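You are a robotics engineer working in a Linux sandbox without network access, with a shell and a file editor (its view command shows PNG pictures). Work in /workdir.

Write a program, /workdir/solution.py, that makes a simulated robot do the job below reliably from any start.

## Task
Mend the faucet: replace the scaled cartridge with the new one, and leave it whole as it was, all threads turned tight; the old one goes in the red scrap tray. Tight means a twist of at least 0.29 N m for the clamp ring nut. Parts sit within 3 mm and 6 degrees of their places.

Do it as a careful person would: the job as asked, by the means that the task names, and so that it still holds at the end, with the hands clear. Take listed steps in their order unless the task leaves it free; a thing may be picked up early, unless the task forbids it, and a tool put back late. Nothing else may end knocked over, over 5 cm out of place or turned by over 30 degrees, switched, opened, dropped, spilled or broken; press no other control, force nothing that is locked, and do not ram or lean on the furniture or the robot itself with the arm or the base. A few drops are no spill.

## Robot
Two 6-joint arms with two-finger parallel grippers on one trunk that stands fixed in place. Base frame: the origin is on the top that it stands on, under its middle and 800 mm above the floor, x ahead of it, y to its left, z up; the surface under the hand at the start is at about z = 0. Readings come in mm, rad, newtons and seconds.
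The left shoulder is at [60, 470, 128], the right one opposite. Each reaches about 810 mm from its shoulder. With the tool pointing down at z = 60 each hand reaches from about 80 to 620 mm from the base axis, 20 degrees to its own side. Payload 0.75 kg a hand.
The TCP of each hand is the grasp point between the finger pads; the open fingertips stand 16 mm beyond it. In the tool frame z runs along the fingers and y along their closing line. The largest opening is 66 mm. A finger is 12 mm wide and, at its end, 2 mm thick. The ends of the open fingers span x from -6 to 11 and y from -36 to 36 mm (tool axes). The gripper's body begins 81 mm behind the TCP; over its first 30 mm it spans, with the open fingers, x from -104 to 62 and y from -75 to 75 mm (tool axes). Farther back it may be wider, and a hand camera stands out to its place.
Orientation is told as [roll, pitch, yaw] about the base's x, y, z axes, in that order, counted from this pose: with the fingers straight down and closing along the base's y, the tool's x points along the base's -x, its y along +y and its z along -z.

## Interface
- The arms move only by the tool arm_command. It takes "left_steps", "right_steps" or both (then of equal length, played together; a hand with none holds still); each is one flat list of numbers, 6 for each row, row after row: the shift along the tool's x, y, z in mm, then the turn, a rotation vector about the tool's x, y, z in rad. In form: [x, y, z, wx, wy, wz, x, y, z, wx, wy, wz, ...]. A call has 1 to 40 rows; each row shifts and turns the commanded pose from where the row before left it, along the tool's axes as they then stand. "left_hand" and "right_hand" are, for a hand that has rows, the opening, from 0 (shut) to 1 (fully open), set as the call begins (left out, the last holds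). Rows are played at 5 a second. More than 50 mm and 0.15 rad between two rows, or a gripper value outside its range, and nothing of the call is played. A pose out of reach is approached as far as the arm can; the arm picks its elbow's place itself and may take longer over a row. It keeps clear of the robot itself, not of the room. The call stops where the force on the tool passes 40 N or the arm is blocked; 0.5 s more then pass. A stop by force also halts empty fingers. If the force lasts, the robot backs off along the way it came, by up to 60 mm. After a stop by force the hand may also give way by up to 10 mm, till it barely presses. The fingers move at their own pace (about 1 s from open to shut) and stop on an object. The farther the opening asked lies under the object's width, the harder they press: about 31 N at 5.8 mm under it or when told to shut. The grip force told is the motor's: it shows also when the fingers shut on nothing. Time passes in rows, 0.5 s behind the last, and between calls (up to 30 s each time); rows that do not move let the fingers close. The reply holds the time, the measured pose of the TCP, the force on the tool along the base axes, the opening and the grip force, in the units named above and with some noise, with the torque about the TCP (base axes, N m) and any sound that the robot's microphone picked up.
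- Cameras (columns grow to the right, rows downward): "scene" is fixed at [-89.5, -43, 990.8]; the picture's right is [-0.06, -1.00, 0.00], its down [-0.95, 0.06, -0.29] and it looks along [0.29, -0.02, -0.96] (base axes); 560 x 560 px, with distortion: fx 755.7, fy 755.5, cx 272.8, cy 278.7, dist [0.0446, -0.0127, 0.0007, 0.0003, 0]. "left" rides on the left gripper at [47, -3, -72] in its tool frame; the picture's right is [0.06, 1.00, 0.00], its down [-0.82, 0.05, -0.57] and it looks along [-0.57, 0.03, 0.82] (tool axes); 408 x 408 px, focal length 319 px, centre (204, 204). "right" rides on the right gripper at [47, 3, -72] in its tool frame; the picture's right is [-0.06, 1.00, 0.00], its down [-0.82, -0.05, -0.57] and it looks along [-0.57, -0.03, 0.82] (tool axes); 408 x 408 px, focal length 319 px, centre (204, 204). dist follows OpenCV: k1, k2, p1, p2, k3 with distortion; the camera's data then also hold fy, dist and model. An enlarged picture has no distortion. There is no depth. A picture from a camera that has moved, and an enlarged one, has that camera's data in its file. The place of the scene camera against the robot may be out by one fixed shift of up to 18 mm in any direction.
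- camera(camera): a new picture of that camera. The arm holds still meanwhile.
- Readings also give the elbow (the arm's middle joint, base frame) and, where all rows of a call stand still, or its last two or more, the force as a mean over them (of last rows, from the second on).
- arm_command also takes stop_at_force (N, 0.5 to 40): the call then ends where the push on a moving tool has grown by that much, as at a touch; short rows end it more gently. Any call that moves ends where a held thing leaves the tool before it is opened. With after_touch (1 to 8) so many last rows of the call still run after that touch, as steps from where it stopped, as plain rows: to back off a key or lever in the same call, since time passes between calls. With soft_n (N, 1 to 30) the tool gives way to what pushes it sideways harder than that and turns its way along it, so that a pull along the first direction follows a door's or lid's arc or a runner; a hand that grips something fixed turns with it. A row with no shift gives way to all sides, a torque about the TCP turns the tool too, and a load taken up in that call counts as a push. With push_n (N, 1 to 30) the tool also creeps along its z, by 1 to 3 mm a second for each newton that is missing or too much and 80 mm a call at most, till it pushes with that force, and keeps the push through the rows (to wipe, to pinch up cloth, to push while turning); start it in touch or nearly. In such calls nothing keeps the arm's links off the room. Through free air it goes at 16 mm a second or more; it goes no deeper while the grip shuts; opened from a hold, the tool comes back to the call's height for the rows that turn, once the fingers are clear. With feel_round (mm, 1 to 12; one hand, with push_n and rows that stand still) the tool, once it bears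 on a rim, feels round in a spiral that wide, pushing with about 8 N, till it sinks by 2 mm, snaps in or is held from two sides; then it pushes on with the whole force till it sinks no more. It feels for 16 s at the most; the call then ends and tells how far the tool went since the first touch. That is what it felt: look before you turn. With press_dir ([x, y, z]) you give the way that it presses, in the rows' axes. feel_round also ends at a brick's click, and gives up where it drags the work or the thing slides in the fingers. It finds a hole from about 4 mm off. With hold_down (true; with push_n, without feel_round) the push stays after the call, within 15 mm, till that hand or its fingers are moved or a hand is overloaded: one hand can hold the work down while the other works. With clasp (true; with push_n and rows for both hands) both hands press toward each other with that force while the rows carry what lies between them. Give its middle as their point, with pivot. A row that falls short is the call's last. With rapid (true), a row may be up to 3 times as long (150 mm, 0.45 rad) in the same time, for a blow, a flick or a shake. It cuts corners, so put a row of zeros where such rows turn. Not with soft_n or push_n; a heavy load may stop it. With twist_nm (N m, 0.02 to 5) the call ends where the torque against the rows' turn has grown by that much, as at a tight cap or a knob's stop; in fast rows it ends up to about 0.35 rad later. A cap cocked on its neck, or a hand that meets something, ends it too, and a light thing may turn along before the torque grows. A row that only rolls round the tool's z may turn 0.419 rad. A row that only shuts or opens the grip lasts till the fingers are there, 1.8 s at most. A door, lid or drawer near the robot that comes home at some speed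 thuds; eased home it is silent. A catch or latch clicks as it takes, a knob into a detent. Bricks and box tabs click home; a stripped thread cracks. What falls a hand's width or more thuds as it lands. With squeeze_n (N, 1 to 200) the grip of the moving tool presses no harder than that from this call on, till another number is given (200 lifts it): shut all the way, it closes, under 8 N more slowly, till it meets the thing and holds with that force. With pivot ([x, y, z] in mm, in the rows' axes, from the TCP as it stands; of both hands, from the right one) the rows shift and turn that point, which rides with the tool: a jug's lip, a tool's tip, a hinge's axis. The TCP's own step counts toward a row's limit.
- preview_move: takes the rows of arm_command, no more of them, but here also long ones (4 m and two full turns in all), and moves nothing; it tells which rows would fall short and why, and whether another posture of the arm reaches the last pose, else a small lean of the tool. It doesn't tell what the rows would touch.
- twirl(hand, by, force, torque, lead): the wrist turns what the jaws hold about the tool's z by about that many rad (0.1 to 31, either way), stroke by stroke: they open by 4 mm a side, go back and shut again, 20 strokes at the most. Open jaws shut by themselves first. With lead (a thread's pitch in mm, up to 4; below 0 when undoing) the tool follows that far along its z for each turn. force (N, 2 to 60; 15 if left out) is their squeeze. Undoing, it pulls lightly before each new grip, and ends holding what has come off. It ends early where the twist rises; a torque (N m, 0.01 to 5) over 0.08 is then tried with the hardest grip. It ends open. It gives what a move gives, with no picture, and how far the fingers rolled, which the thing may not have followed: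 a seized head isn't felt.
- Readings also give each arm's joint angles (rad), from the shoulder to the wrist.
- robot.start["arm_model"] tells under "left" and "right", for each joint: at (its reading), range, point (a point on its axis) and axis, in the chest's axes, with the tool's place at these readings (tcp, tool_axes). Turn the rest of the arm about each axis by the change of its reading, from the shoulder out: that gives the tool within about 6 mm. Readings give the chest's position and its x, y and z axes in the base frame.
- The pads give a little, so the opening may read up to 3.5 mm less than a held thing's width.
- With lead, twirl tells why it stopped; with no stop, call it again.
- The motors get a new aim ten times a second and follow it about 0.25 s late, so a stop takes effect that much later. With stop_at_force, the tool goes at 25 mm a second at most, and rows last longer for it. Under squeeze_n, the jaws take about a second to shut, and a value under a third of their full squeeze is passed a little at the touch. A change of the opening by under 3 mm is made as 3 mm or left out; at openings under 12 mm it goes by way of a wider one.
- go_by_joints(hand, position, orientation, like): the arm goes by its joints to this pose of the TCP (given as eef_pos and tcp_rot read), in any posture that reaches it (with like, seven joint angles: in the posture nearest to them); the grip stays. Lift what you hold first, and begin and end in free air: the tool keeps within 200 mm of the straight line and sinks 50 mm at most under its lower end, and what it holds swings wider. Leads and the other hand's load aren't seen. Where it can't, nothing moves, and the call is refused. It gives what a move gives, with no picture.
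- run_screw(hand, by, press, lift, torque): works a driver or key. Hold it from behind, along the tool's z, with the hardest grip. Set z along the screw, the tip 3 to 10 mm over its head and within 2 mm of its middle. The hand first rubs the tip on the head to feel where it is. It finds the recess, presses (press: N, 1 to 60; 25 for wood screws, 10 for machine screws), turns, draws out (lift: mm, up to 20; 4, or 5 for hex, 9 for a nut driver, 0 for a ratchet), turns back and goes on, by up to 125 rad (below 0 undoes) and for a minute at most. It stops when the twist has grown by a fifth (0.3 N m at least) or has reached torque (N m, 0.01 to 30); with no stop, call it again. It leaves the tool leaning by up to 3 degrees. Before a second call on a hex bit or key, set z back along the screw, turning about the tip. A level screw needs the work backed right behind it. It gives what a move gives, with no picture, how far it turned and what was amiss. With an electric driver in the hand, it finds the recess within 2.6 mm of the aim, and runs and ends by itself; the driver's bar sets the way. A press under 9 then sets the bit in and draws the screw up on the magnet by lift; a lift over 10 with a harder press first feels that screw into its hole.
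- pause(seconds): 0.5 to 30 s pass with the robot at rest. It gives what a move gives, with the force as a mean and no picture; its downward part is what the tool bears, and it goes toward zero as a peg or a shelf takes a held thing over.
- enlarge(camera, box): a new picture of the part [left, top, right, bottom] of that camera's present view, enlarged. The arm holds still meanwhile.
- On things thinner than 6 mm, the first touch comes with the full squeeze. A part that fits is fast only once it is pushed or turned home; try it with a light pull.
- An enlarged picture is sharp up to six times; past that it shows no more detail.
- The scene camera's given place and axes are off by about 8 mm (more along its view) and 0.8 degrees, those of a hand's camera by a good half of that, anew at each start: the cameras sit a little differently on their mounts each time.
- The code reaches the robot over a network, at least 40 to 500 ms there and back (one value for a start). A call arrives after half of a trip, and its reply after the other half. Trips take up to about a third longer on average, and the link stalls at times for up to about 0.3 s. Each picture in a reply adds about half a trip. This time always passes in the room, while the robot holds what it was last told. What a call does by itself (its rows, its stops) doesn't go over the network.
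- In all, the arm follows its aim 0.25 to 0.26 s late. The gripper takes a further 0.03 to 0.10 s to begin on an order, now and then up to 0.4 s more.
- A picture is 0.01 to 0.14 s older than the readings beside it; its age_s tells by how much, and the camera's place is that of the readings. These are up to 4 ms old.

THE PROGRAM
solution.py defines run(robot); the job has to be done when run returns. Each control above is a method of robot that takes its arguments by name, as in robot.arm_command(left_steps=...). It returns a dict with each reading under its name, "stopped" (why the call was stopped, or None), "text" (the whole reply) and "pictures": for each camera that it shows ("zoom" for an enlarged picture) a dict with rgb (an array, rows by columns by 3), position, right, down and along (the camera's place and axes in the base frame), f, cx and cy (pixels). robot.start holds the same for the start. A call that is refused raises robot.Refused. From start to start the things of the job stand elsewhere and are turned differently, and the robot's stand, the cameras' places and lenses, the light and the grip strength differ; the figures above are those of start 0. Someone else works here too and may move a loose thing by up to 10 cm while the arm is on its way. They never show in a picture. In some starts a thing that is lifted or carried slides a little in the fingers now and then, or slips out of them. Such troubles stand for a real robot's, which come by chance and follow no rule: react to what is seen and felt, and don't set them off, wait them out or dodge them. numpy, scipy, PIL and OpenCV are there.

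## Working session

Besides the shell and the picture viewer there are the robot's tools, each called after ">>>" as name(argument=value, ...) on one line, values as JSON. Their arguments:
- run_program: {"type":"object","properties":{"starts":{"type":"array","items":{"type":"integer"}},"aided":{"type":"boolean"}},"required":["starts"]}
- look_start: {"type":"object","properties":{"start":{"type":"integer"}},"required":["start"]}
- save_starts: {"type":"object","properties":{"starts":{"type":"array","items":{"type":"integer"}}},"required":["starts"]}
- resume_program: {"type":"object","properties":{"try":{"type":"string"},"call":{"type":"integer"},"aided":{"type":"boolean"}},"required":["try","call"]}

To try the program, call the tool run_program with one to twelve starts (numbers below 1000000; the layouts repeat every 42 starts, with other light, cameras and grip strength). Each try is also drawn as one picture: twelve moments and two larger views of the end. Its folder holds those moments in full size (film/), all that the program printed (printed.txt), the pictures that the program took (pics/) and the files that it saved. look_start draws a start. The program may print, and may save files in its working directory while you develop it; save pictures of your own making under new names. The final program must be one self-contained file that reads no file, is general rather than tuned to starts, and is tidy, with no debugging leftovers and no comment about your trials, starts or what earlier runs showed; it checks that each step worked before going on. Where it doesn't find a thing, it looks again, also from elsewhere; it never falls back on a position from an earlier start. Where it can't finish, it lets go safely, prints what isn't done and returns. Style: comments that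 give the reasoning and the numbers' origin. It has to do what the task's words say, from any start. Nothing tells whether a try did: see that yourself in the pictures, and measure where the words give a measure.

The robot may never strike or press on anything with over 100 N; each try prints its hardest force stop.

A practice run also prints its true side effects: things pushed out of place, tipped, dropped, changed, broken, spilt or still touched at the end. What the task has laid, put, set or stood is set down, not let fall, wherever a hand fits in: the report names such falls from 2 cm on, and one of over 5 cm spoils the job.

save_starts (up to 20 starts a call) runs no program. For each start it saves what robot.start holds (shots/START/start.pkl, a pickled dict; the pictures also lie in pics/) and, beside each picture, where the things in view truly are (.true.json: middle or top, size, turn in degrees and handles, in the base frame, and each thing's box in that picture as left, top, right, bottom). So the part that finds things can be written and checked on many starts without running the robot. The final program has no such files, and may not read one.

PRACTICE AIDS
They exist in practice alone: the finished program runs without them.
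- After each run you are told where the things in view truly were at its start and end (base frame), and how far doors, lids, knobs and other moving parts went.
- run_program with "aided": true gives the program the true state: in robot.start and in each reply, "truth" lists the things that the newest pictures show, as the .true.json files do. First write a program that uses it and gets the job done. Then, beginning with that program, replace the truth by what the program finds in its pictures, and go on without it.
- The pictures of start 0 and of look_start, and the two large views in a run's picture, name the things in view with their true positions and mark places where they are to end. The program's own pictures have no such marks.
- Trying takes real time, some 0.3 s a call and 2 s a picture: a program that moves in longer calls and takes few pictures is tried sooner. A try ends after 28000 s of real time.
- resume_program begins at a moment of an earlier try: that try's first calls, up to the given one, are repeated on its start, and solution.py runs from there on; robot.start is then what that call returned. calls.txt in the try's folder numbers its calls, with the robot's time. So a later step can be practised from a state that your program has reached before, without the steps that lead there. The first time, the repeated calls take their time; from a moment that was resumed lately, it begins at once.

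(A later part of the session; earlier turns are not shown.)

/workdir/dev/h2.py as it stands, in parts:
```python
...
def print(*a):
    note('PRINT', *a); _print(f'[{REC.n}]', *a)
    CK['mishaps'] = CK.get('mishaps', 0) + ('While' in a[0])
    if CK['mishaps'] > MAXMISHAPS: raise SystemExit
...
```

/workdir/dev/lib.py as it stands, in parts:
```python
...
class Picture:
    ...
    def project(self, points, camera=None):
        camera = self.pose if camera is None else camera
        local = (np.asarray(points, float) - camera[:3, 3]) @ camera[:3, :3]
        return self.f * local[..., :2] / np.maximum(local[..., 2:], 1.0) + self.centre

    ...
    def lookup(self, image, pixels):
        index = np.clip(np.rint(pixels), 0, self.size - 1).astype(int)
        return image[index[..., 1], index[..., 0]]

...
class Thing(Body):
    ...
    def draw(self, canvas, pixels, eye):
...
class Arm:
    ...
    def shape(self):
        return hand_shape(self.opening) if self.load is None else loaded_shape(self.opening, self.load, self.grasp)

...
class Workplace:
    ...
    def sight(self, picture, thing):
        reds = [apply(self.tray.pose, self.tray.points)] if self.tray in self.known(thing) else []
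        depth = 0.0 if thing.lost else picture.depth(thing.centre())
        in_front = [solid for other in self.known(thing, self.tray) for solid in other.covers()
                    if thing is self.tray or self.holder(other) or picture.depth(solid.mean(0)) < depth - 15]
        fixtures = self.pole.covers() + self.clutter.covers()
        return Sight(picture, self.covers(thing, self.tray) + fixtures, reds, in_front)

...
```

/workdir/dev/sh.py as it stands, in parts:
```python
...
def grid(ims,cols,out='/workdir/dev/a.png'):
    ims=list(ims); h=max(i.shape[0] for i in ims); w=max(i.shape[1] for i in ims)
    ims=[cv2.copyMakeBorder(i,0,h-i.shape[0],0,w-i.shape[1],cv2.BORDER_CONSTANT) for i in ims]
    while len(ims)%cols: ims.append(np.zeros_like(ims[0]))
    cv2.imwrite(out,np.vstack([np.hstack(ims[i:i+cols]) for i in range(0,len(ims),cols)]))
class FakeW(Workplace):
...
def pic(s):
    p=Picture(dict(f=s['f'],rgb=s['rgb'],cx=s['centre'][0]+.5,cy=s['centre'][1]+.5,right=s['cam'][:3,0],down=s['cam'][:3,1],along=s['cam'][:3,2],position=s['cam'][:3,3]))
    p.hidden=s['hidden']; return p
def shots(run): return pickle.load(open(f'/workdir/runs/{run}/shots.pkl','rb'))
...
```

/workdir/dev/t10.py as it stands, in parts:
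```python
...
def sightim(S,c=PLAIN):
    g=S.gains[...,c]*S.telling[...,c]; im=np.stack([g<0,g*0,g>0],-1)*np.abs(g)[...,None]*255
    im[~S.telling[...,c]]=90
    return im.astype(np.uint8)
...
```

```bash
cd /workdir; cat dev/src/60_job.py; cat dev/h2.py dev/mk.sh dev/t10.py dev/sh.py
```

```text
# ---------------------------------------------------------------------------------------------
# The job
# ---------------------------------------------------------------------------------------------

STEM_TOP, BORE_TOP = 135.0, 94.0
THREAD = 19.0               # rad from the nut's seat to the end of its thread
LEAD = 1.5 / (2 * math.pi)  # mm per rad
STROKE = 2.45               # the wrist rolls this far either way, well inside its range
TIGHT = 0.29                # N m, as the task has it
TWIST = 0.38                # aimed at, for the reading's noise of 0.03; the fingers hold about 0.55


class Job(Workplace):
    """The steps. Each can be begun again from wherever a mishap has left things."""

    def __init__(self, robot):
        super().__init__(robot)
        self.nut_rise = 0.0         # over its seat, along the thread
        self.nut_yaw = 0.0          # of the hand that turns it
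        self.nut_turned = 0.0       # since it was put on
        self.nut_astray = False     # it missed the thread, and has to be put on anew

    def set_up(self):
        for arm in self.arms:
            self.park(arm)
            arm.model = None
        bench = self.find_board()
        self.pole.pose = inv(bench)
        for arm in self.arms:
            self.calibrate(arm, bench)
        # Each camera has the robot's own place only to a centimetre; their mean is better.
        benches = np.mean([bench] + [arm.model.bench() for arm in self.arms], 0)
        self.pole.pose = inv(flat_pose(benches[0, 3], benches[1, 3], heading(benches)))

    # Taking and putting

    def approach(self, part, plan):
        """Brings the open hand over a part and looks. Returns whether it is where the plan had it."""
        self.travel(plan.arm, self.hover(plan.arm, part.pose @ plan.grasp, self.around(part, part.pose)))
        picture = plan.arm.view().picture
        return self.confirm_faucet(picture) if part in self.mounted else self.confirm(part, picture)

    def take(self, part, plan):
        """Grips a part as planned. Returns False if it is not where the plan had it."""
        arm, before = plan.arm, part.pose
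        if not self.approach(part, plan):
            return False
        goal = part.pose @ plan.grasp
        if norm(gap(part.pose, before)[:3]) > 3:
            arm.move(part.pose @ inv(before) @ arm.tool())
        arm.grip(opened(plan.width))
        arm.move(goal, 8.0)
        if arm.tool()[2, 3] < goal[2, 3] + 5:
            arm.settle(goal)
            arm.grip(0)
        # A square stem that is met askew reads up to 4.5 mm wider.
        if not -2.5 < arm.opening - plan.width < (5.5 if plan.width < 10 else 4.5):
            part.lost = part not in self.mounted
            raise Mishap("the fingers did not close on the %s" % part.name)
        # The pads centre the part and square it up; along them it stays where it stood.
        planned = inv(plan.grasp)
        arm.hold(part, nudged(planned, gap(inv(arm.tool()) @ part.pose, planned) * [1, 0, 1, 0, 1, 0]))
        return True

    def let_go(self, arm):
        """Opens the fingers no wider than needed, and draws the hand back."""
        bodies = self.obstacles() if arm.load is None else self.around(arm.load, arm.load.pose)
        arm.relax()
        arm.grip(opened(arm.opening))
        tool = arm.tool()
        for back in (self.hover(arm, tool, bodies), shifted(tool, z=45), shifted(tool, z=25)):
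            if back is not None and arm.line(tool, back, arm.q) is not None:
                arm.move(back, 10.0)
                break
        arm.grip(FULL_OPENING)

    def set_down(self, part, plan):
        arm = plan.arm
        goal = plan.target @ inv(arm.grasp)
        self.travel(arm, shifted(goal, z=14))
        arm.slide(shifted(goal, z=-7), 1.5)
        if arm.tool()[2, 3] > goal[2, 3] + 12:
            raise Mishap("something is in the way under the %s" % part.name)
        touched = part.pose
        self.let_go(arm)
        part.pose = shifted(plan.target, *(touched - plan.target)[:2, 3])
        self.confirm(part, arm.view().picture)

    def fetch(self, part, targets):
        """Gets a part in hand so that it can reach one of the poses that targets() lists.

        Where no one grasp serves, the part is set down on the way and taken anew."""
        def standing():
            return self.spots(part, part.postures[part is self.handle])

        def by_way_of(stops, onward):
            return first(plan for plan in self.plans(part, part.pose, stops) if first(self.plans(part, plan.target, onward())))

        lug_at = None
        for _ in range(10):
            if part.lost:
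                self.search(part)
            plan = direct = first(self.plans(part, part.pose, targets()))
            if plan is None:
                plan = by_way_of(standing(), targets)
            if plan is None and lies(part.pose):
                plan = by_way_of(self.spots(part, part.postures[-1]), standing)
            if plan is None:
                raise Mishap("no arm can take the %s where it should go" % part.name)
            if plan.arm.load is not part:
                if part is self.new and direct and not lies(part.pose) and part.pose is not lug_at:
                    if self.approach(part, plan):
                        self.find_lug(plan.arm)
                        lug_at = part.pose
                    continue
                if not self.take(part, plan):
                    continue
            if part in self.mounted:
                self.pull_off(plan.arm, part)
            elif direct:
                return plan
            else:
                self.set_down(part, plan)
        raise Mishap("the %s could not be got hold of" % part.name)

    def pull_off(self, arm, part):
        """Handle and dome pop off with 2 to 6 N. The nut is unscrewed, and then lifts freely."""
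        if part is self.nut:
            self.unscrew(arm)
        elif not arm.slide(shifted(arm.tool(), z=10), 14):
            raise Mishap("the %s does not come off" % part.name)
        top = BORE_TOP if part is self.old else STEM_TOP
        arm.move(shifted(self.seat_of(part), z=top + 6 - part.seat) @ self.turned_as(part) @ inv(arm.grasp), 8.0)
        self.mounted.remove(part)

    def turned_as(self, part):
        return flat_pose(0, 0, heading(part.pose) - heading(self.faucet.pose))

    # The nut

    def turn_nut(self, arm, angle, lift=0.0):
        """Turns the hand about the faucet's axis, following the thread if it holds the nut."""
        start = shifted(self.seat_of(self.nut), z=self.nut.grip - PAD[2] + self.nut_rise)
        lead = LEAD if arm.load is not None else 0.0
        steps = np.linspace(0, angle, int(abs(angle) / 0.13) + 2)[1:]
        path = [arm.q]
        for step in steps:
            goal = down_pose(*start[:3, 3] + UP * lead * step, self.nut_yaw + step) @ pose(np.eye(3), -PAD)
            path.append(arm.solve(goal, path[-1]))
            if path[-1] is None:
                raise Mishap("the %s arm cannot turn the nut" % arm.side)
        self.nut_yaw += angle
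        self.nut_rise = np.clip(self.nut_rise + lead * angle, 0, LEAD * THREAD)
        arm.follow(path[1:], arm.give(lift))
        return goal

    def regrip_nut(self, arm, roll):
        """Lets go of the nut, winds the wrist to a roll, and grips again."""
        arm.relax()
        arm.grip(self.nut.width + 12)
        self.nut_yaw = heading(arm.tool())
        arm.settle(self.turn_nut(arm, roll - arm.roll()))
        arm.grip(0)
        if abs(arm.opening - self.nut.width) > 2.5:
            raise Mishap("the fingers did not close on the nut")
        arm.hold(self.nut, inv(arm.tool()) @ shifted(self.seat_of(self.nut), z=self.nut_rise))

    def unscrew(self, arm):
        for _ in range(9):
            self.regrip_nut(arm, -STROKE)
            self.turn_nut(arm, 2 * STROKE, 1.0)
            if self.nut_rise > LEAD * THREAD * 0.7 and arm.slide(shifted(arm.tool(), z=9), 5):
                return
        raise Mishap("the nut does not come off")

    def tighten(self):
        """Screws the nut down, at the end in steps too short for the twist to outgrow the grip.

        The twist reading includes the wrist's friction, which the free run down the thread shows."""
        if self.nut_astray:
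            self.put_on(self.nut)
        plan = first(self.plans(self.nut, self.nut.pose, [self.nut.pose]))
        if plan is None or not self.take(self.nut, plan):
            raise Mishap("the nut is not within reach where it was")
        arm, free, twist, seated = plan.arm, [0.15] * 3, 0.0, False
        self.regrip_nut(arm, STROKE)
        while twist < TWIST and self.nut_turned < 2 * THREAD:
            if arm.roll() < -STROKE + 0.2:
                self.regrip_nut(arm, STROKE)
            step = 0.04 if seated else 0.18 if self.nut_turned > THREAD - 2.5 else 0.58
            self.turn_nut(arm, -step, -3.0 if self.nut_turned < 2 * math.pi else -1.0)
            self.nut_turned += step
            twist = arm.twist - np.median(free)
            if twist < 0.15:
                free.append(arm.twist)
            else:
                seated = self.nut_turned > THREAD - 2.5
                if twist > TIGHT:       # at rest the friction fades from the reading, which adds a margin
                    twist = np.mean([arm.twist, arm.wait().twist, arm.wait().twist]) - np.median(free)
        self.let_go(arm)
        self.nut_astray = not THREAD - 4 < self.nut_turned < 2 * THREAD
        if self.nut_astray:
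            raise Mishap("the nut stopped after %.1f turns, not 3" % (self.nut_turned / (2 * math.pi)))
        self.nut.pose = self.seat_of(self.nut)
        print("The nut is tight: %.2f N m after %.1f turns." % (twist, self.nut_turned / (2 * math.pi)))

    # The steps

    def ready_spare(self):
        """Makes sure of the new cartridge and the tray before anything is taken apart."""
        picture = self.overhead()
        for thing in (self.tray, self.new):
            if thing.lost and not self.spot(thing, picture):
                self.search(thing)
        while self.new.lost or lies(self.new.pose):
            self.set_down(self.new, self.fetch(self.new, lambda: self.spots(self.new, np.eye(4))))

    def lay_aside(self, part):
        def places():
            if part is self.handle and self.is_free(part, HANDLE_AT_REST):
                yield HANDLE_AT_REST
            yield from self.spots(part, part.postures[part is self.handle])

        self.set_down(part, self.fetch(part, places))

    def is_free(self, part, where):
        return all(np.isinf(thing.lift(apply(where, part.bulk), 15.0)).all() for thing in self.known(part))

    def scrap(self):
        """Sets the scaled cartridge down in the middle of the tray, as it stands or lies."""
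        def places():
            posture = self.old.postures[lies(self.old.pose)]
            middle = apply(posture, self.old.middle)
            for yaw in TURNS:
                yield flat_pose(*self.tray.pose[:2, 3], bearing(self.old.pose) + yaw, BOARD_TOP + TRAY_FLOOR) @ shifted(posture, -middle[0], -middle[1])

        for _ in range(6):
            if self.tray.lost:
                self.search(self.tray)
            if self.is_scrapped():
                return
            plan = self.fetch(self.old, places)
            self.travel(plan.arm, shifted(plan.target, z=40) @ inv(plan.arm.grasp))
            if self.confirm(self.tray, plan.arm.view().picture):
                self.set_down(self.old, plan)
        raise Mishap("the scaled cartridge is not in the tray")

    def is_scrapped(self):
        return not self.holder(self.old) and not self.old.lost and self.level(self.old.centre()) == BOARD_TOP + TRAY_FLOOR

    def put_on(self, part):
        """Lowers a part onto the faucet. Dome and handle are pushed till they are heard to snap."""
        plan = self.fetch(part, lambda: [self.seat_of(part) @ self.turned_as(part) if part is self.nut else self.seat_of(part)])
        arm, yaw = plan.arm, inv(self.seat_of(part)) @ plan.target
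        if norm(part.pose[:2, 3] - self.faucet.pose[:2, 3]) > 30:
            arm.move(shifted(arm.tool(), z=22))
            self.confirm_grasp(arm, arm.view().picture)
        above = (BORE_TOP if part is self.new else STEM_TOP) + 7 - part.seat
        self.travel(arm, shifted(self.seat_of(part), z=above) @ yaw @ inv(arm.grasp))
        picture = arm.view().picture
        if not self.confirm_faucet(picture):
            raise Mishap("the faucet is no longer where it stood")
        self.confirm_grasp(arm, picture)
        goal = self.seat_of(part) @ yaw @ inv(arm.grasp)
        arm.settle(shifted(goal, z=above), arm.grasp[:3, 3])
        snaps = part in (self.dome, self.handle)
        home = LEAD * THREAD if part is self.nut else 0.0
        for _ in range(4):
            arm.slide(shifted(goal, z=-7), 3, 5.0, "snap")
            if arm.tool()[2, 3] < goal[2, 3] + home + 4:
                break
            arm.feel(goal)
        else:
            raise Mishap("the %s sticks %.0f mm over its seat" % (part.name, arm.tool()[2, 3] - goal[2, 3]))
        if snaps and "snap" not in arm.sounds:
            arm.slide(shifted(goal, z=-7), 16, 5.0, "snap")
            if "snap" not in arm.sounds:
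                raise Mishap("the %s does not snap home" % part.name)
        self.let_go(arm)
        self.mounted.append(part)
        part.pose = shifted(self.seat_of(part), z=home)
        if part is self.nut:
            self.nut_rise, self.nut_turned, self.nut_astray = home, 0.0, False

    def finish(self):
        """Takes the hands away, and looks once more that the scaled cartridge is in the tray."""
        picture = self.overhead()
        for thing in (self.tray, self.old):
            if not thing.lost:
                self.confirm(thing, picture)
            if thing.lost:
                self.search(thing)
        self.scrap()
        for arm in self.arms:
            self.park(arm)

    def recover(self):
        """After a mishap: a hand keeps only what is loose, and else opens and draws back."""
        for arm in self.arms:
            if arm.parked or arm.model is None:
                continue
            if arm.load in self.mounted or (arm.load is None and arm.opening < FULL_OPENING - 2):
                self.let_go(arm)
            else:
                arm.relax()
        for part in self.mounted:
            part.pose, part.lost = shifted(self.seat_of(part), z=self.nut_rise * (part is self.nut)), False

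    def give_up(self):
        """Sets down what a hand still holds, and takes the hands away, each as far as it can."""
        for arm in self.arms:
            with contextlib.suppress(Mishap, self.robot.Refused):
                self.recover()
                part = arm.load
                if part is not None:
                    plan = first(self.plans(part, part.pose, self.spots(part, part.postures[lies(part.pose)])))
                    if plan is not None:
                        self.set_down(part, plan)
            with contextlib.suppress(Mishap, self.robot.Refused):
                if arm.load is not None:        # no free place is in reach: straight down, then
                    arm.slide(shifted(arm.tool(), z=-arm.tool()[2, 3]), 1.5)
                    self.let_go(arm)
            with contextlib.suppress(Mishap, self.robot.Refused):
                self.park(arm)


def run(robot):
    job = Job(robot)
    steps = [("find the faucet", job.set_up),
             ("find the new cartridge and the tray", job.ready_spare),
             ("take off the handle", lambda: job.lay_aside(job.handle)),
             ("take off the dome cover", lambda: job.lay_aside(job.dome)),
             ("take off the clamp ring nut", lambda: job.lay_aside(job.nut)),
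             ("put the scaled cartridge in the tray", job.scrap),
             ("put in the new cartridge", lambda: job.put_on(job.new)),
             ("put on the clamp ring nut", lambda: job.put_on(job.nut)),
             ("tighten the clamp ring nut", job.tighten),
             ("put on the dome cover", lambda: job.put_on(job.dome)),
             ("put on the handle", lambda: job.put_on(job.handle)),
             ("take the hands away and check the tray", job.finish)]
    for index, (name, step) in enumerate(steps):
        for attempt in range(5):
            try:
                if attempt:
                    job.recover()
                step()
                break
            except (Mishap, robot.Refused) as mishap:
                print("While trying to %s: %s." % (name, mishap))
        else:
            job.give_up()
            print("Not done: " + "; ".join(name for name, _ in steps[index:]) + ".")
            return
    print("The faucet is mended.")


# ---- development harness ----
import pickle, os, time, sys, types, traceback
np.set_printoptions(precision=1, suppress=True, linewidth=220)
LOG, TRACE, SHOTS, CK = [], [], [], {}
class Rec:
    def __init__(s, robot, n=0):
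        s._r = robot; s.start = robot.start; s.Refused = robot.Refused; s.n = n; s.last = robot.start; s.truth = {}; s.fresh = {}
        for t in robot.start.get('truth') or []: s.truth[t['name']] = t
    def __getattr__(s, name):
        if name.startswith('_'): raise AttributeError(name)
        f = getattr(s._r, name)
        def g(**k):
            s.n += 1
            t0 = time.time()
            try: r = f(**k)
            except s.Refused as e: note('REFUSED', name, e); raise
            if 'clock' in r: s.last = r
            if r.get('truth'): s.fresh = {t['name']: t for t in r['truth']}; s.truth.update(s.fresh)
            LOG.append(dict(n=s.n, real=time.time() - t0, name=name, args=k, r={a: b for a, b in r.items() if a != 'pictures'}))
            if r.get('heard'): note('heard', r['heard'])
            if r.get('stopped'): note('STOPPED', r['stopped'])
            if r.get('clock', 0) > MAXCLOCK: note('ABORT clock'); raise SystemExit
            return r
        return g
    def __reduce__(s): return (dict, ())
REC = JOB = None
def note(*a):
    TRACE.append(f"{REC.n:4d} {REC.last.get('clock', 0):5.0f} " + ' '.join(str(x) for x in a))
def P(T): return 'None' if T is None else f"{T[:3,3].round(1)} b{bearing(T)*57.3:.0f} t{tilt_of(T)*57.3:.0f}"
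def TL(T): return f"{T[:3,3].round(1)} y{heading(T)*57.3:.0f} l{180-tilt_of(T)*57.3:.1f}"
NAMES = {'handle': 'faucet handle', 'scrap tray': 'red scrap tray', 'faucet': 'faucet body'}
def TR(th):
    t = REC.fresh.get(NAMES.get(th.name, th.name))
    if t is None or JOB.pole.pose is None: return ''
    o = np.round(inv(JOB.pole.pose)[:2, 3] / 50) * 50
    return f"| true c{np.array(t['centre']) - [*o, 0]} b{wrap(math.radians(t['yaw'] + 90))*57.3:.0f} t{t['tilt']} (mine c{th.centre().round(1)})"
def patch(cls, name, after=None, before=None):
    f = getattr(cls, name)
    def g(self, *a, **k):
        if before: before(self, *a, **k)
        r = f(self, *a, **k)
        if after: after(self, r, *a, **k)
        return r
    setattr(cls, name, g)
def shot(tag, p, **k):
    SHOTS.append(dict(n=REC.n, tag=tag, rgb=p.rgb.astype(np.uint8), f=p.f, centre=p.centre, cam=p.pose.copy(), hidden=p.hidden.copy(), truth=REC.fresh,
        things={t.name: (t.pose, t.lost) for t in JOB.things}, pole=JOB.pole.pose, **k))
_fit = fit_pose; LASTFIT = [None, 0]
def fit_pose(*a, **k):
    LASTFIT[:] = r = _fit(*a, **k); return r
_bp = best_posture; SPOTQ = []
def best_posture(*a):
    r = _bp(*a); SPOTQ.append(round(float(r[1]), 2)); return r
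_qo = quality_of; LASTQ = [0]
def quality_of(*a):
    LASTQ[0] = r = _qo(*a); return r
_align = align; LASTAL = [0]
def align(*a, **k):
    LASTAL[0] = r = _align(*a, **k); return r
_print = print
def print(*a):
    note('PRINT', *a); _print(f'[{REC.n}]', *a)
    CK['mishaps'] = CK.get('mishaps', 0) + ('While' in a[0])
    if CK['mishaps'] > MAXMISHAPS: raise SystemExit
def AS(a): return f"{a.side[0]} {TL(a.tool())} w{a.opening:.1f} F{a.force} M{a.twist}"
def install():
    W = Workplace
    patch(W, 'calibrate', lambda s, r, a, b: note('calib', a.side, f'misfit {a.model.misfit():.3f}', [len(v.edges[0]) for v in a.model.views], 'off', (a.model.x[:6]*1000).round(), 'mount', a.model.x[6:9], 'bench', P(a.model.bench()), 'told', P(b)))
    patch(W, 'confirm', lambda s, r, t, p: note('confirm', t.name, r, f'q{LASTFIT[1]:.2f}', P(t.pose), 'LOST' * t.lost, TR(t)), lambda s, t, p: shot('confirm ' + t.name, p))
    patch(W, 'spot', lambda s, r, t, p: note('spot', t.name, r, 'q', SPOTQ[:], SPOTQ.clear() or P(t.pose), TR(t) if t.pose is not None else ''), lambda s, t, p: shot('spot ' + t.name, p))
    patch(W, 'confirm_faucet', lambda s, r, p: note('faucet', r, LASTAL[0], P(s.faucet.pose), TR(s.faucet)), lambda s, p: shot('faucet', p))
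    patch(W, 'find_lug', lambda s, r, a: note('lug', f'q{LASTFIT[1]:.2f}', P(s.new.pose), TR(s.new)))
    def cg0(s, a, p): CK['g'] = a.load.pose; shot('grasp ' + a.load.name, p, tool=a.tool())
    patch(W, 'confirm_grasp', lambda s, r, a, p: note('grasp', a.load.name, f'q{LASTQ[0]:.2f}>{LASTFIT[1]:.2f}', 'step', gap(LASTFIT[0], CK['g']) * [1, 1, 1, 57.3, 57.3, 57.3], 'USED' * (a.load.pose is not CK['g']), TR(a.load)), cg0)
    patch(Job, 'take', lambda s, r, t, pl: note('take', t.name, r, AS(pl.arm), 'grip', REC.last[pl.arm.side + '_finger_force'], 'to', P(pl.target)))
    patch(Job, 'let_go', None, lambda s, a: note('let_go', AS(a)))
    patch(Job, 'turn_nut', lambda s, r, a, ang, lift=0: note('turn', f'{ang:.2f}', AS(a)) if abs(ang) not in (0.18, 0.58) or a.twist > 0.27 else None)
    patch(Arm, 'slide', lambda a, r, g, *k, **kw: note('slide', r, f'goal {g[2,3]:.1f}', AS(a)))
    patch(Arm, 'feel', lambda a, r, g: note('feel', AS(a)))
    patch(Arm, 'settle', lambda a, r, g, point=PAD, within=0: note('settle', (apply(a.tool(), point) - apply(g, point)).round(1), AS(a)))
    def follow(a, r, path, extra=0.0):
        if len(path) > 3 and np.ndim(extra) == 0: note('  follow', len(path), 'miss', gap(a.tool(), a.model.tool(path[-1]))[:3], AS(a))
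    patch(Arm, 'follow', follow)
    init = Job.__init__
    def make(self, robot):
        global JOB
        JOB = self
        if RESUME: self.__dict__.update(RESUME.__dict__); self.robot = robot; [setattr(a, 'robot', robot) for a in self.arms]
        else: init(self, robot)
    Job.__init__ = make
    for name in STEPS:
        def wrapstep(name=name, f=getattr(Job, name)):
            def g(self, *a):
                key = name + ''.join('_' + x.name.split()[0] for x in a)
                if RESUME and not CK.get('on'):
                    if key != CK['from']: return
                    CK['on'] = True
                elif key not in CK:
                    CK[key] = 1; _register()
                    for arm in self.arms:
                        if arm.model: arm.model.views = []; arm.model.fingers = arm.model.fingers and (1,)
                    pickle.dump((REC.n, self), open(f'ck_{key}.pkl', 'wb'))
                note('==', key)
                if key == STOP_AT: raise SystemExit
                return f(self, *a)
            return g
        setattr(Job, name, wrapstep())
STEPS = ['set_up', 'ready_spare', 'lay_aside', 'scrap', 'put_on', 'tighten', 'finish']
def _register():
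    m = types.ModuleType('lib'); m.__dict__.update(globals()); sys.modules['lib'] = m
    for v in list(globals().values()):
        if isinstance(v, type) and v.__module__ in ('<run_path>', 'solution', '__main__', 'builtins') and v.__name__ in globals() and v not in (dict, list):
            try: v.__module__ = 'lib'
            except TypeError: pass
MAXCLOCK = 1100; MAXMISHAPS = 3; RESUME = None; FROM = None; STOP_AT = None
_run = run
def run(robot):
    global REC, RESUME
    n = 0
    if FROM:
        _register(); n, RESUME = pickle.load(open(f'/workdir/runs/{FROM[0]}/ck_{FROM[1]}.pkl', 'rb')); CK['from'] = FROM[1]
    REC = Rec(robot, n); install(); t = time.process_time()
    try: _run(REC)
    except SystemExit: pass
    except Exception: note(traceback.format_exc()); _print(traceback.format_exc()[-900:])
    finally:
        note('cpu', round(time.process_time() - t))
        open('trace.txt', 'w').write('\n'.join(TRACE) + '\n'); pickle.dump(LOG, open('log.pkl', 'wb')); pickle.dump(SHOTS, open('shots.pkl', 'wb'))
#!/bin/bash
# mk.sh [run checkpoint [stop]] : build with harness
cd /workdir
echo "" > dev/cfg.py
if [ -n "$1" ] && [ "$1" != "-" ]; then echo "FROM=('$1','$2')" >> dev/cfg.py; python3 - <<P
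import sys,pickle; sys.path.insert(0,'dev'); import lib
print('resume at call', pickle.load(open('runs/$1/ck_$2.pkl','rb'))[0])
P
fi
if [ -n "$3" ]; then echo "STOP_AT='$3'" >> dev/cfg.py; fi
python3 dev/build.py dev/h2.py dev/cfg.py && python3 -c "import solution" && date
from sh import *
def sightim(S,c=PLAIN):
    g=S.gains[...,c]*S.telling[...,c]; im=np.stack([g<0,g*0,g>0],-1)*np.abs(g)[...,None]*255
    im[~S.telling[...,c]]=90
    return im.astype(np.uint8)
def test(run,ns,name=None,show=True):
    ims=[]; seen=set()
    for s in shots(run):
        if s['n'] in ns and s['n'] not in seen:
            seen.add(s['n']); p=pic(s); W=FakeW(s); th=W.named(name or s['tag'].split(' ',1)[-1]); th.lost=True
            import lib; old=lib.best_posture; res=[]
            def bp(*a): r=old(*a); res.append(r); return r
            lib.best_posture=bp; S=W.sight(p,th); ok=W.spot(th,p); lib.best_posture=old
            t=s['truth'].get({'handle':'faucet handle','scrap tray':'red scrap tray','faucet':'faucet body'}.get(th.name,th.name))
            o=np.round(inv(W.pole.pose)[:2,3]/50)*50
            print(run,s['n'],th.name,ok,[f'{q:.2f}' for _,q in res],(th.centre(),round(bearing(th.pose)*57.3),round(tilt_of(th.pose)*57.3)) if ok else '', 'true',t and (np.array(t['centre'])-[*o,0],t['yaw']+90,t['tilt']))
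            ims+=[cv2.resize(draw(p,th,th.pose if ok else None,txt=f"{s['n']} {th.name}"),(380,380)),cv2.resize(sightim(S),(380,380))]
    return ims
if __name__=='__main__':
    grid(test('029_start0',(40,199,201,266),'new cartridge'),4)
import sys,pickle; sys.path.insert(0,'/workdir/dev')
from lib import *
np.set_printoptions(precision=2,suppress=True,linewidth=200)
def grid(ims,cols,out='/workdir/dev/a.png'):
    ims=list(ims); h=max(i.shape[0] for i in ims); w=max(i.shape[1] for i in ims)
    ims=[cv2.copyMakeBorder(i,0,h-i.shape[0],0,w-i.shape[1],cv2.BORDER_CONSTANT) for i in ims]
    while len(ims)%cols: ims.append(np.zeros_like(ims[0]))
    cv2.imwrite(out,np.vstack([np.hstack(ims[i:i+cols]) for i in range(0,len(ims),cols)]))
class FakeW(Workplace):
    def __init__(s,shot):
        import lib
        old=lib.Arm; lib.Arm=lambda *a:None
        Workplace.__init__(s,None); lib.Arm=old
        for t in s.things: t.pose,t.lost=shot['things'][t.name]
        s.pole.pose=shot['pole']; s.arms=[]
    def named(s,n): return [t for t in s.things if t.name==n][0]
def pic(s):
    p=Picture(dict(f=s['f'],rgb=s['rgb'],cx=s['centre'][0]+.5,cy=s['centre'][1]+.5,right=s['cam'][:3,0],down=s['cam'][:3,1],along=s['cam'][:3,2],position=s['cam'][:3,3]))
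    p.hidden=s['hidden']; return p
def shots(run): return pickle.load(open(f'/workdir/runs/{run}/shots.pkl','rb'))
PAL=np.array([[0,0,0],[200,200,200],[255,0,0],[0,200,255],[0,0,255],[140,90,40],[0,0,0]])
def classes(p): return (p.colours[...,:6]@PAL[:6]).clip(0,255).astype(np.uint8)
def draw(p,th=None,T=None,gain=1.5,txt=''):
    im=np.clip(p.rgb*gain,0,255).astype(np.uint8)[...,::-1].copy()
    if th is not None and T is not None:
        pix=p.project(apply(T,th.points))
        for a,b in zip(th.ends,th.ends[1:]): cv2.polylines(im,[cv2.convexHull(np.rint(np.clip(pix[a:b],-2000,2000)*16).astype(np.int32))],True,(0,255,0),1,cv2.LINE_AA,4)
    cv2.putText(im,txt,(3,12),0,0.45,(0,255,255)); return im
if __name__=='__main__':
    S=shots(sys.argv[1]); ns=[int(x) for x in sys.argv[2:] if x.isdigit()]; ims=[]; seen=set()
    for s in S:
        if s['n'] in ns and s['n'] not in seen:
            seen.add(s['n']); p=pic(s); W=FakeW(s); name=s['tag'].split(' ',1)[-1]; th=W.named(name)
            ims.append(draw(p,th,th.pose,txt=f"{s['n']} {s['tag']}"))
            if '-c' in sys.argv: ims.append(classes(p))
    grid(ims,4 if len(ims)>3 else len(ims))
```

```bash
cd /workdir/dev; ls ../runs | tail -8; python3 - <<'E'
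from t10 import *
for r in ('029_start3','029_start30','029_start21','029_start0'):
    print(r,[(s['n'],s['tag']) for s in shots(r) if s['rgb'].shape[0]>500])
E
```

```text
025_start0
026_start2
027_start2
028_start28
029_start0
029_start21
029_start3
029_start30
029_start3 [(40, 'spot scrap tray'), (40, 'spot new cartridge'), (437, 'spot dome cover')]
029_start30 [(40, 'spot scrap tray'), (41, 'spot scrap tray'), (43, 'spot new cartridge')]
029_start21 [(40, 'spot scrap tray'), (40, 'spot new cartridge')]
029_start0 [(40, 'spot scrap tray'), (40, 'spot new cartridge'), (204, 'spot new cartridge'), (211, 'spot new cartridge'), (218, 'spot new cartridge'), (225, 'spot new cartridge'), (236, 'spot new cartridge'), (243, 'spot new cartridge'), (250, 'spot new cartridge'), (257, 'spot new cartridge'), (264, 'spot new cartridge')]
```

```bash
cd /workdir/dev; python3 - <<'E'
from t10 import *
ims=[]
for r in ('029_start3','029_start30','029_start21','029_start0'):
    s=[s for s in shots(r) if s['n']==40][0]
    p=pic(s); W=FakeW(s)
    for t in [W.faucet]+W.mounted: t.lost=True
    S=W.sight(p,W.faucet)
    ims+=[cv2.resize(draw(p,W.faucet,np.eye(4),gain=1.2,txt=r),(480,480)),cv2.resize(sightim(S),(480,480))]
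grid(ims,4)
E
```

```text
(no output)
```

View /workdir/dev/a.png

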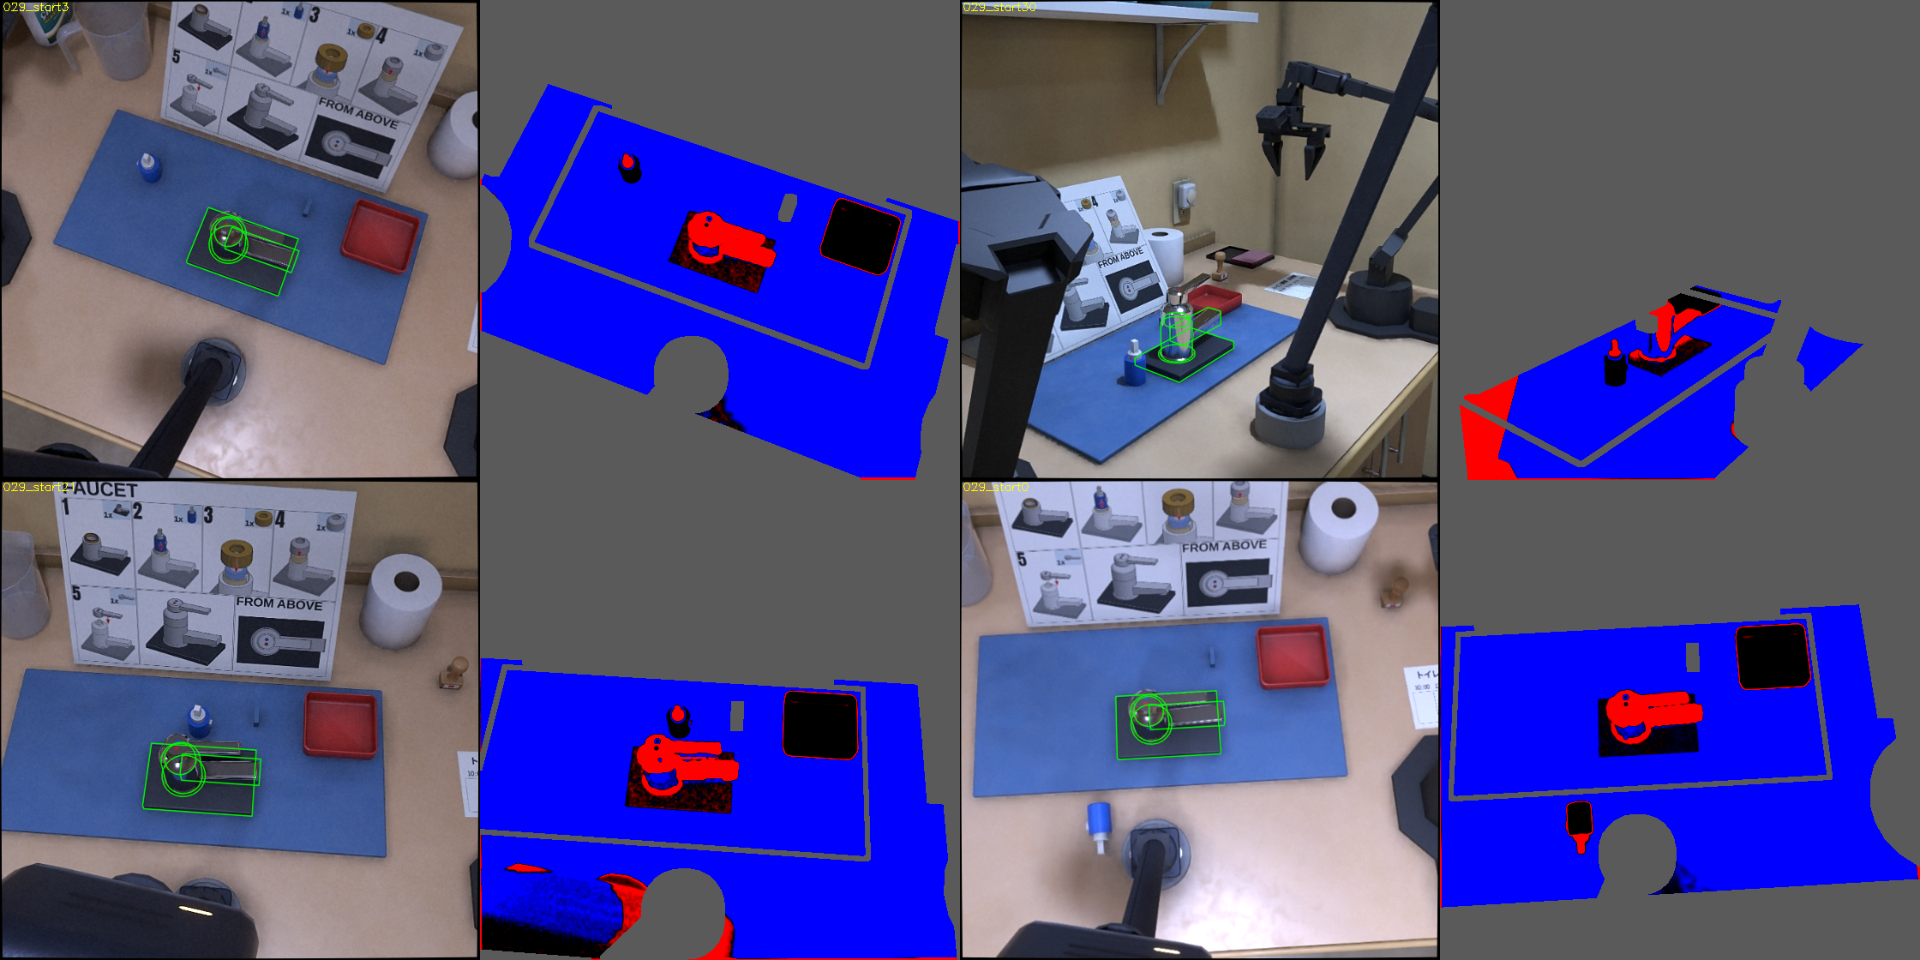

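```bash
cd /workdir/dev; python3 - <<'E'
from t10 import *
for r in ('029_start3','029_start30','029_start21','029_start0'):
    s=[s for s in shots(r) if s['n']==40][0]
    p=pic(s); W=FakeW(s)
    px=p.project(np.array([[-38,-60,23.],[40,30,23]]))
    print(r,p.lookup(p.rgb,px),p.lookup(p.blue,px),p.lookup(p.deep,px),p.board_blue,p.lookup(p.colours,px))
E
```

```text
029_start3 [[43. 45. 61.]
 [54. 52. 55.]] [0.31 0.01] [0.26 0.06] 0.7899999713897705 [[0.   0.64 0.   0.   0.   0.36 1.   0.  ]
 [0.   1.   0.   0.   0.   0.   1.   0.  ]]
029_start30 [[39. 49. 69.]
 [23. 29. 43.]] [0.5  0.56] [0.3  0.35] 0.9499999976158142 [[0.   0.52 0.   0.   0.   0.48 1.   0.  ]
 [0.   0.28 0.   0.   0.   0.72 1.   0.  ]]
029_start21 [[41. 46. 62.]
 [62. 55. 55.]] [ 0.37 -0.1 ] [0.27 0.  ] 0.8299999928474426 [[0.   0.55 0.   0.   0.   0.45 1.   0.  ]
 [0.   1.   0.   0.   0.   0.   1.   0.  ]]
029_start0 [[53. 60. 82.]
 [73. 68. 73.]] [0.41 0.04] [0.3  0.09] 0.8499999737739563 [[0.   0.49 0.   0.   0.   0.51 1.   0.  ]
 [0.   1.   0.   0.   0.   0.   1.   0.  ]]
```

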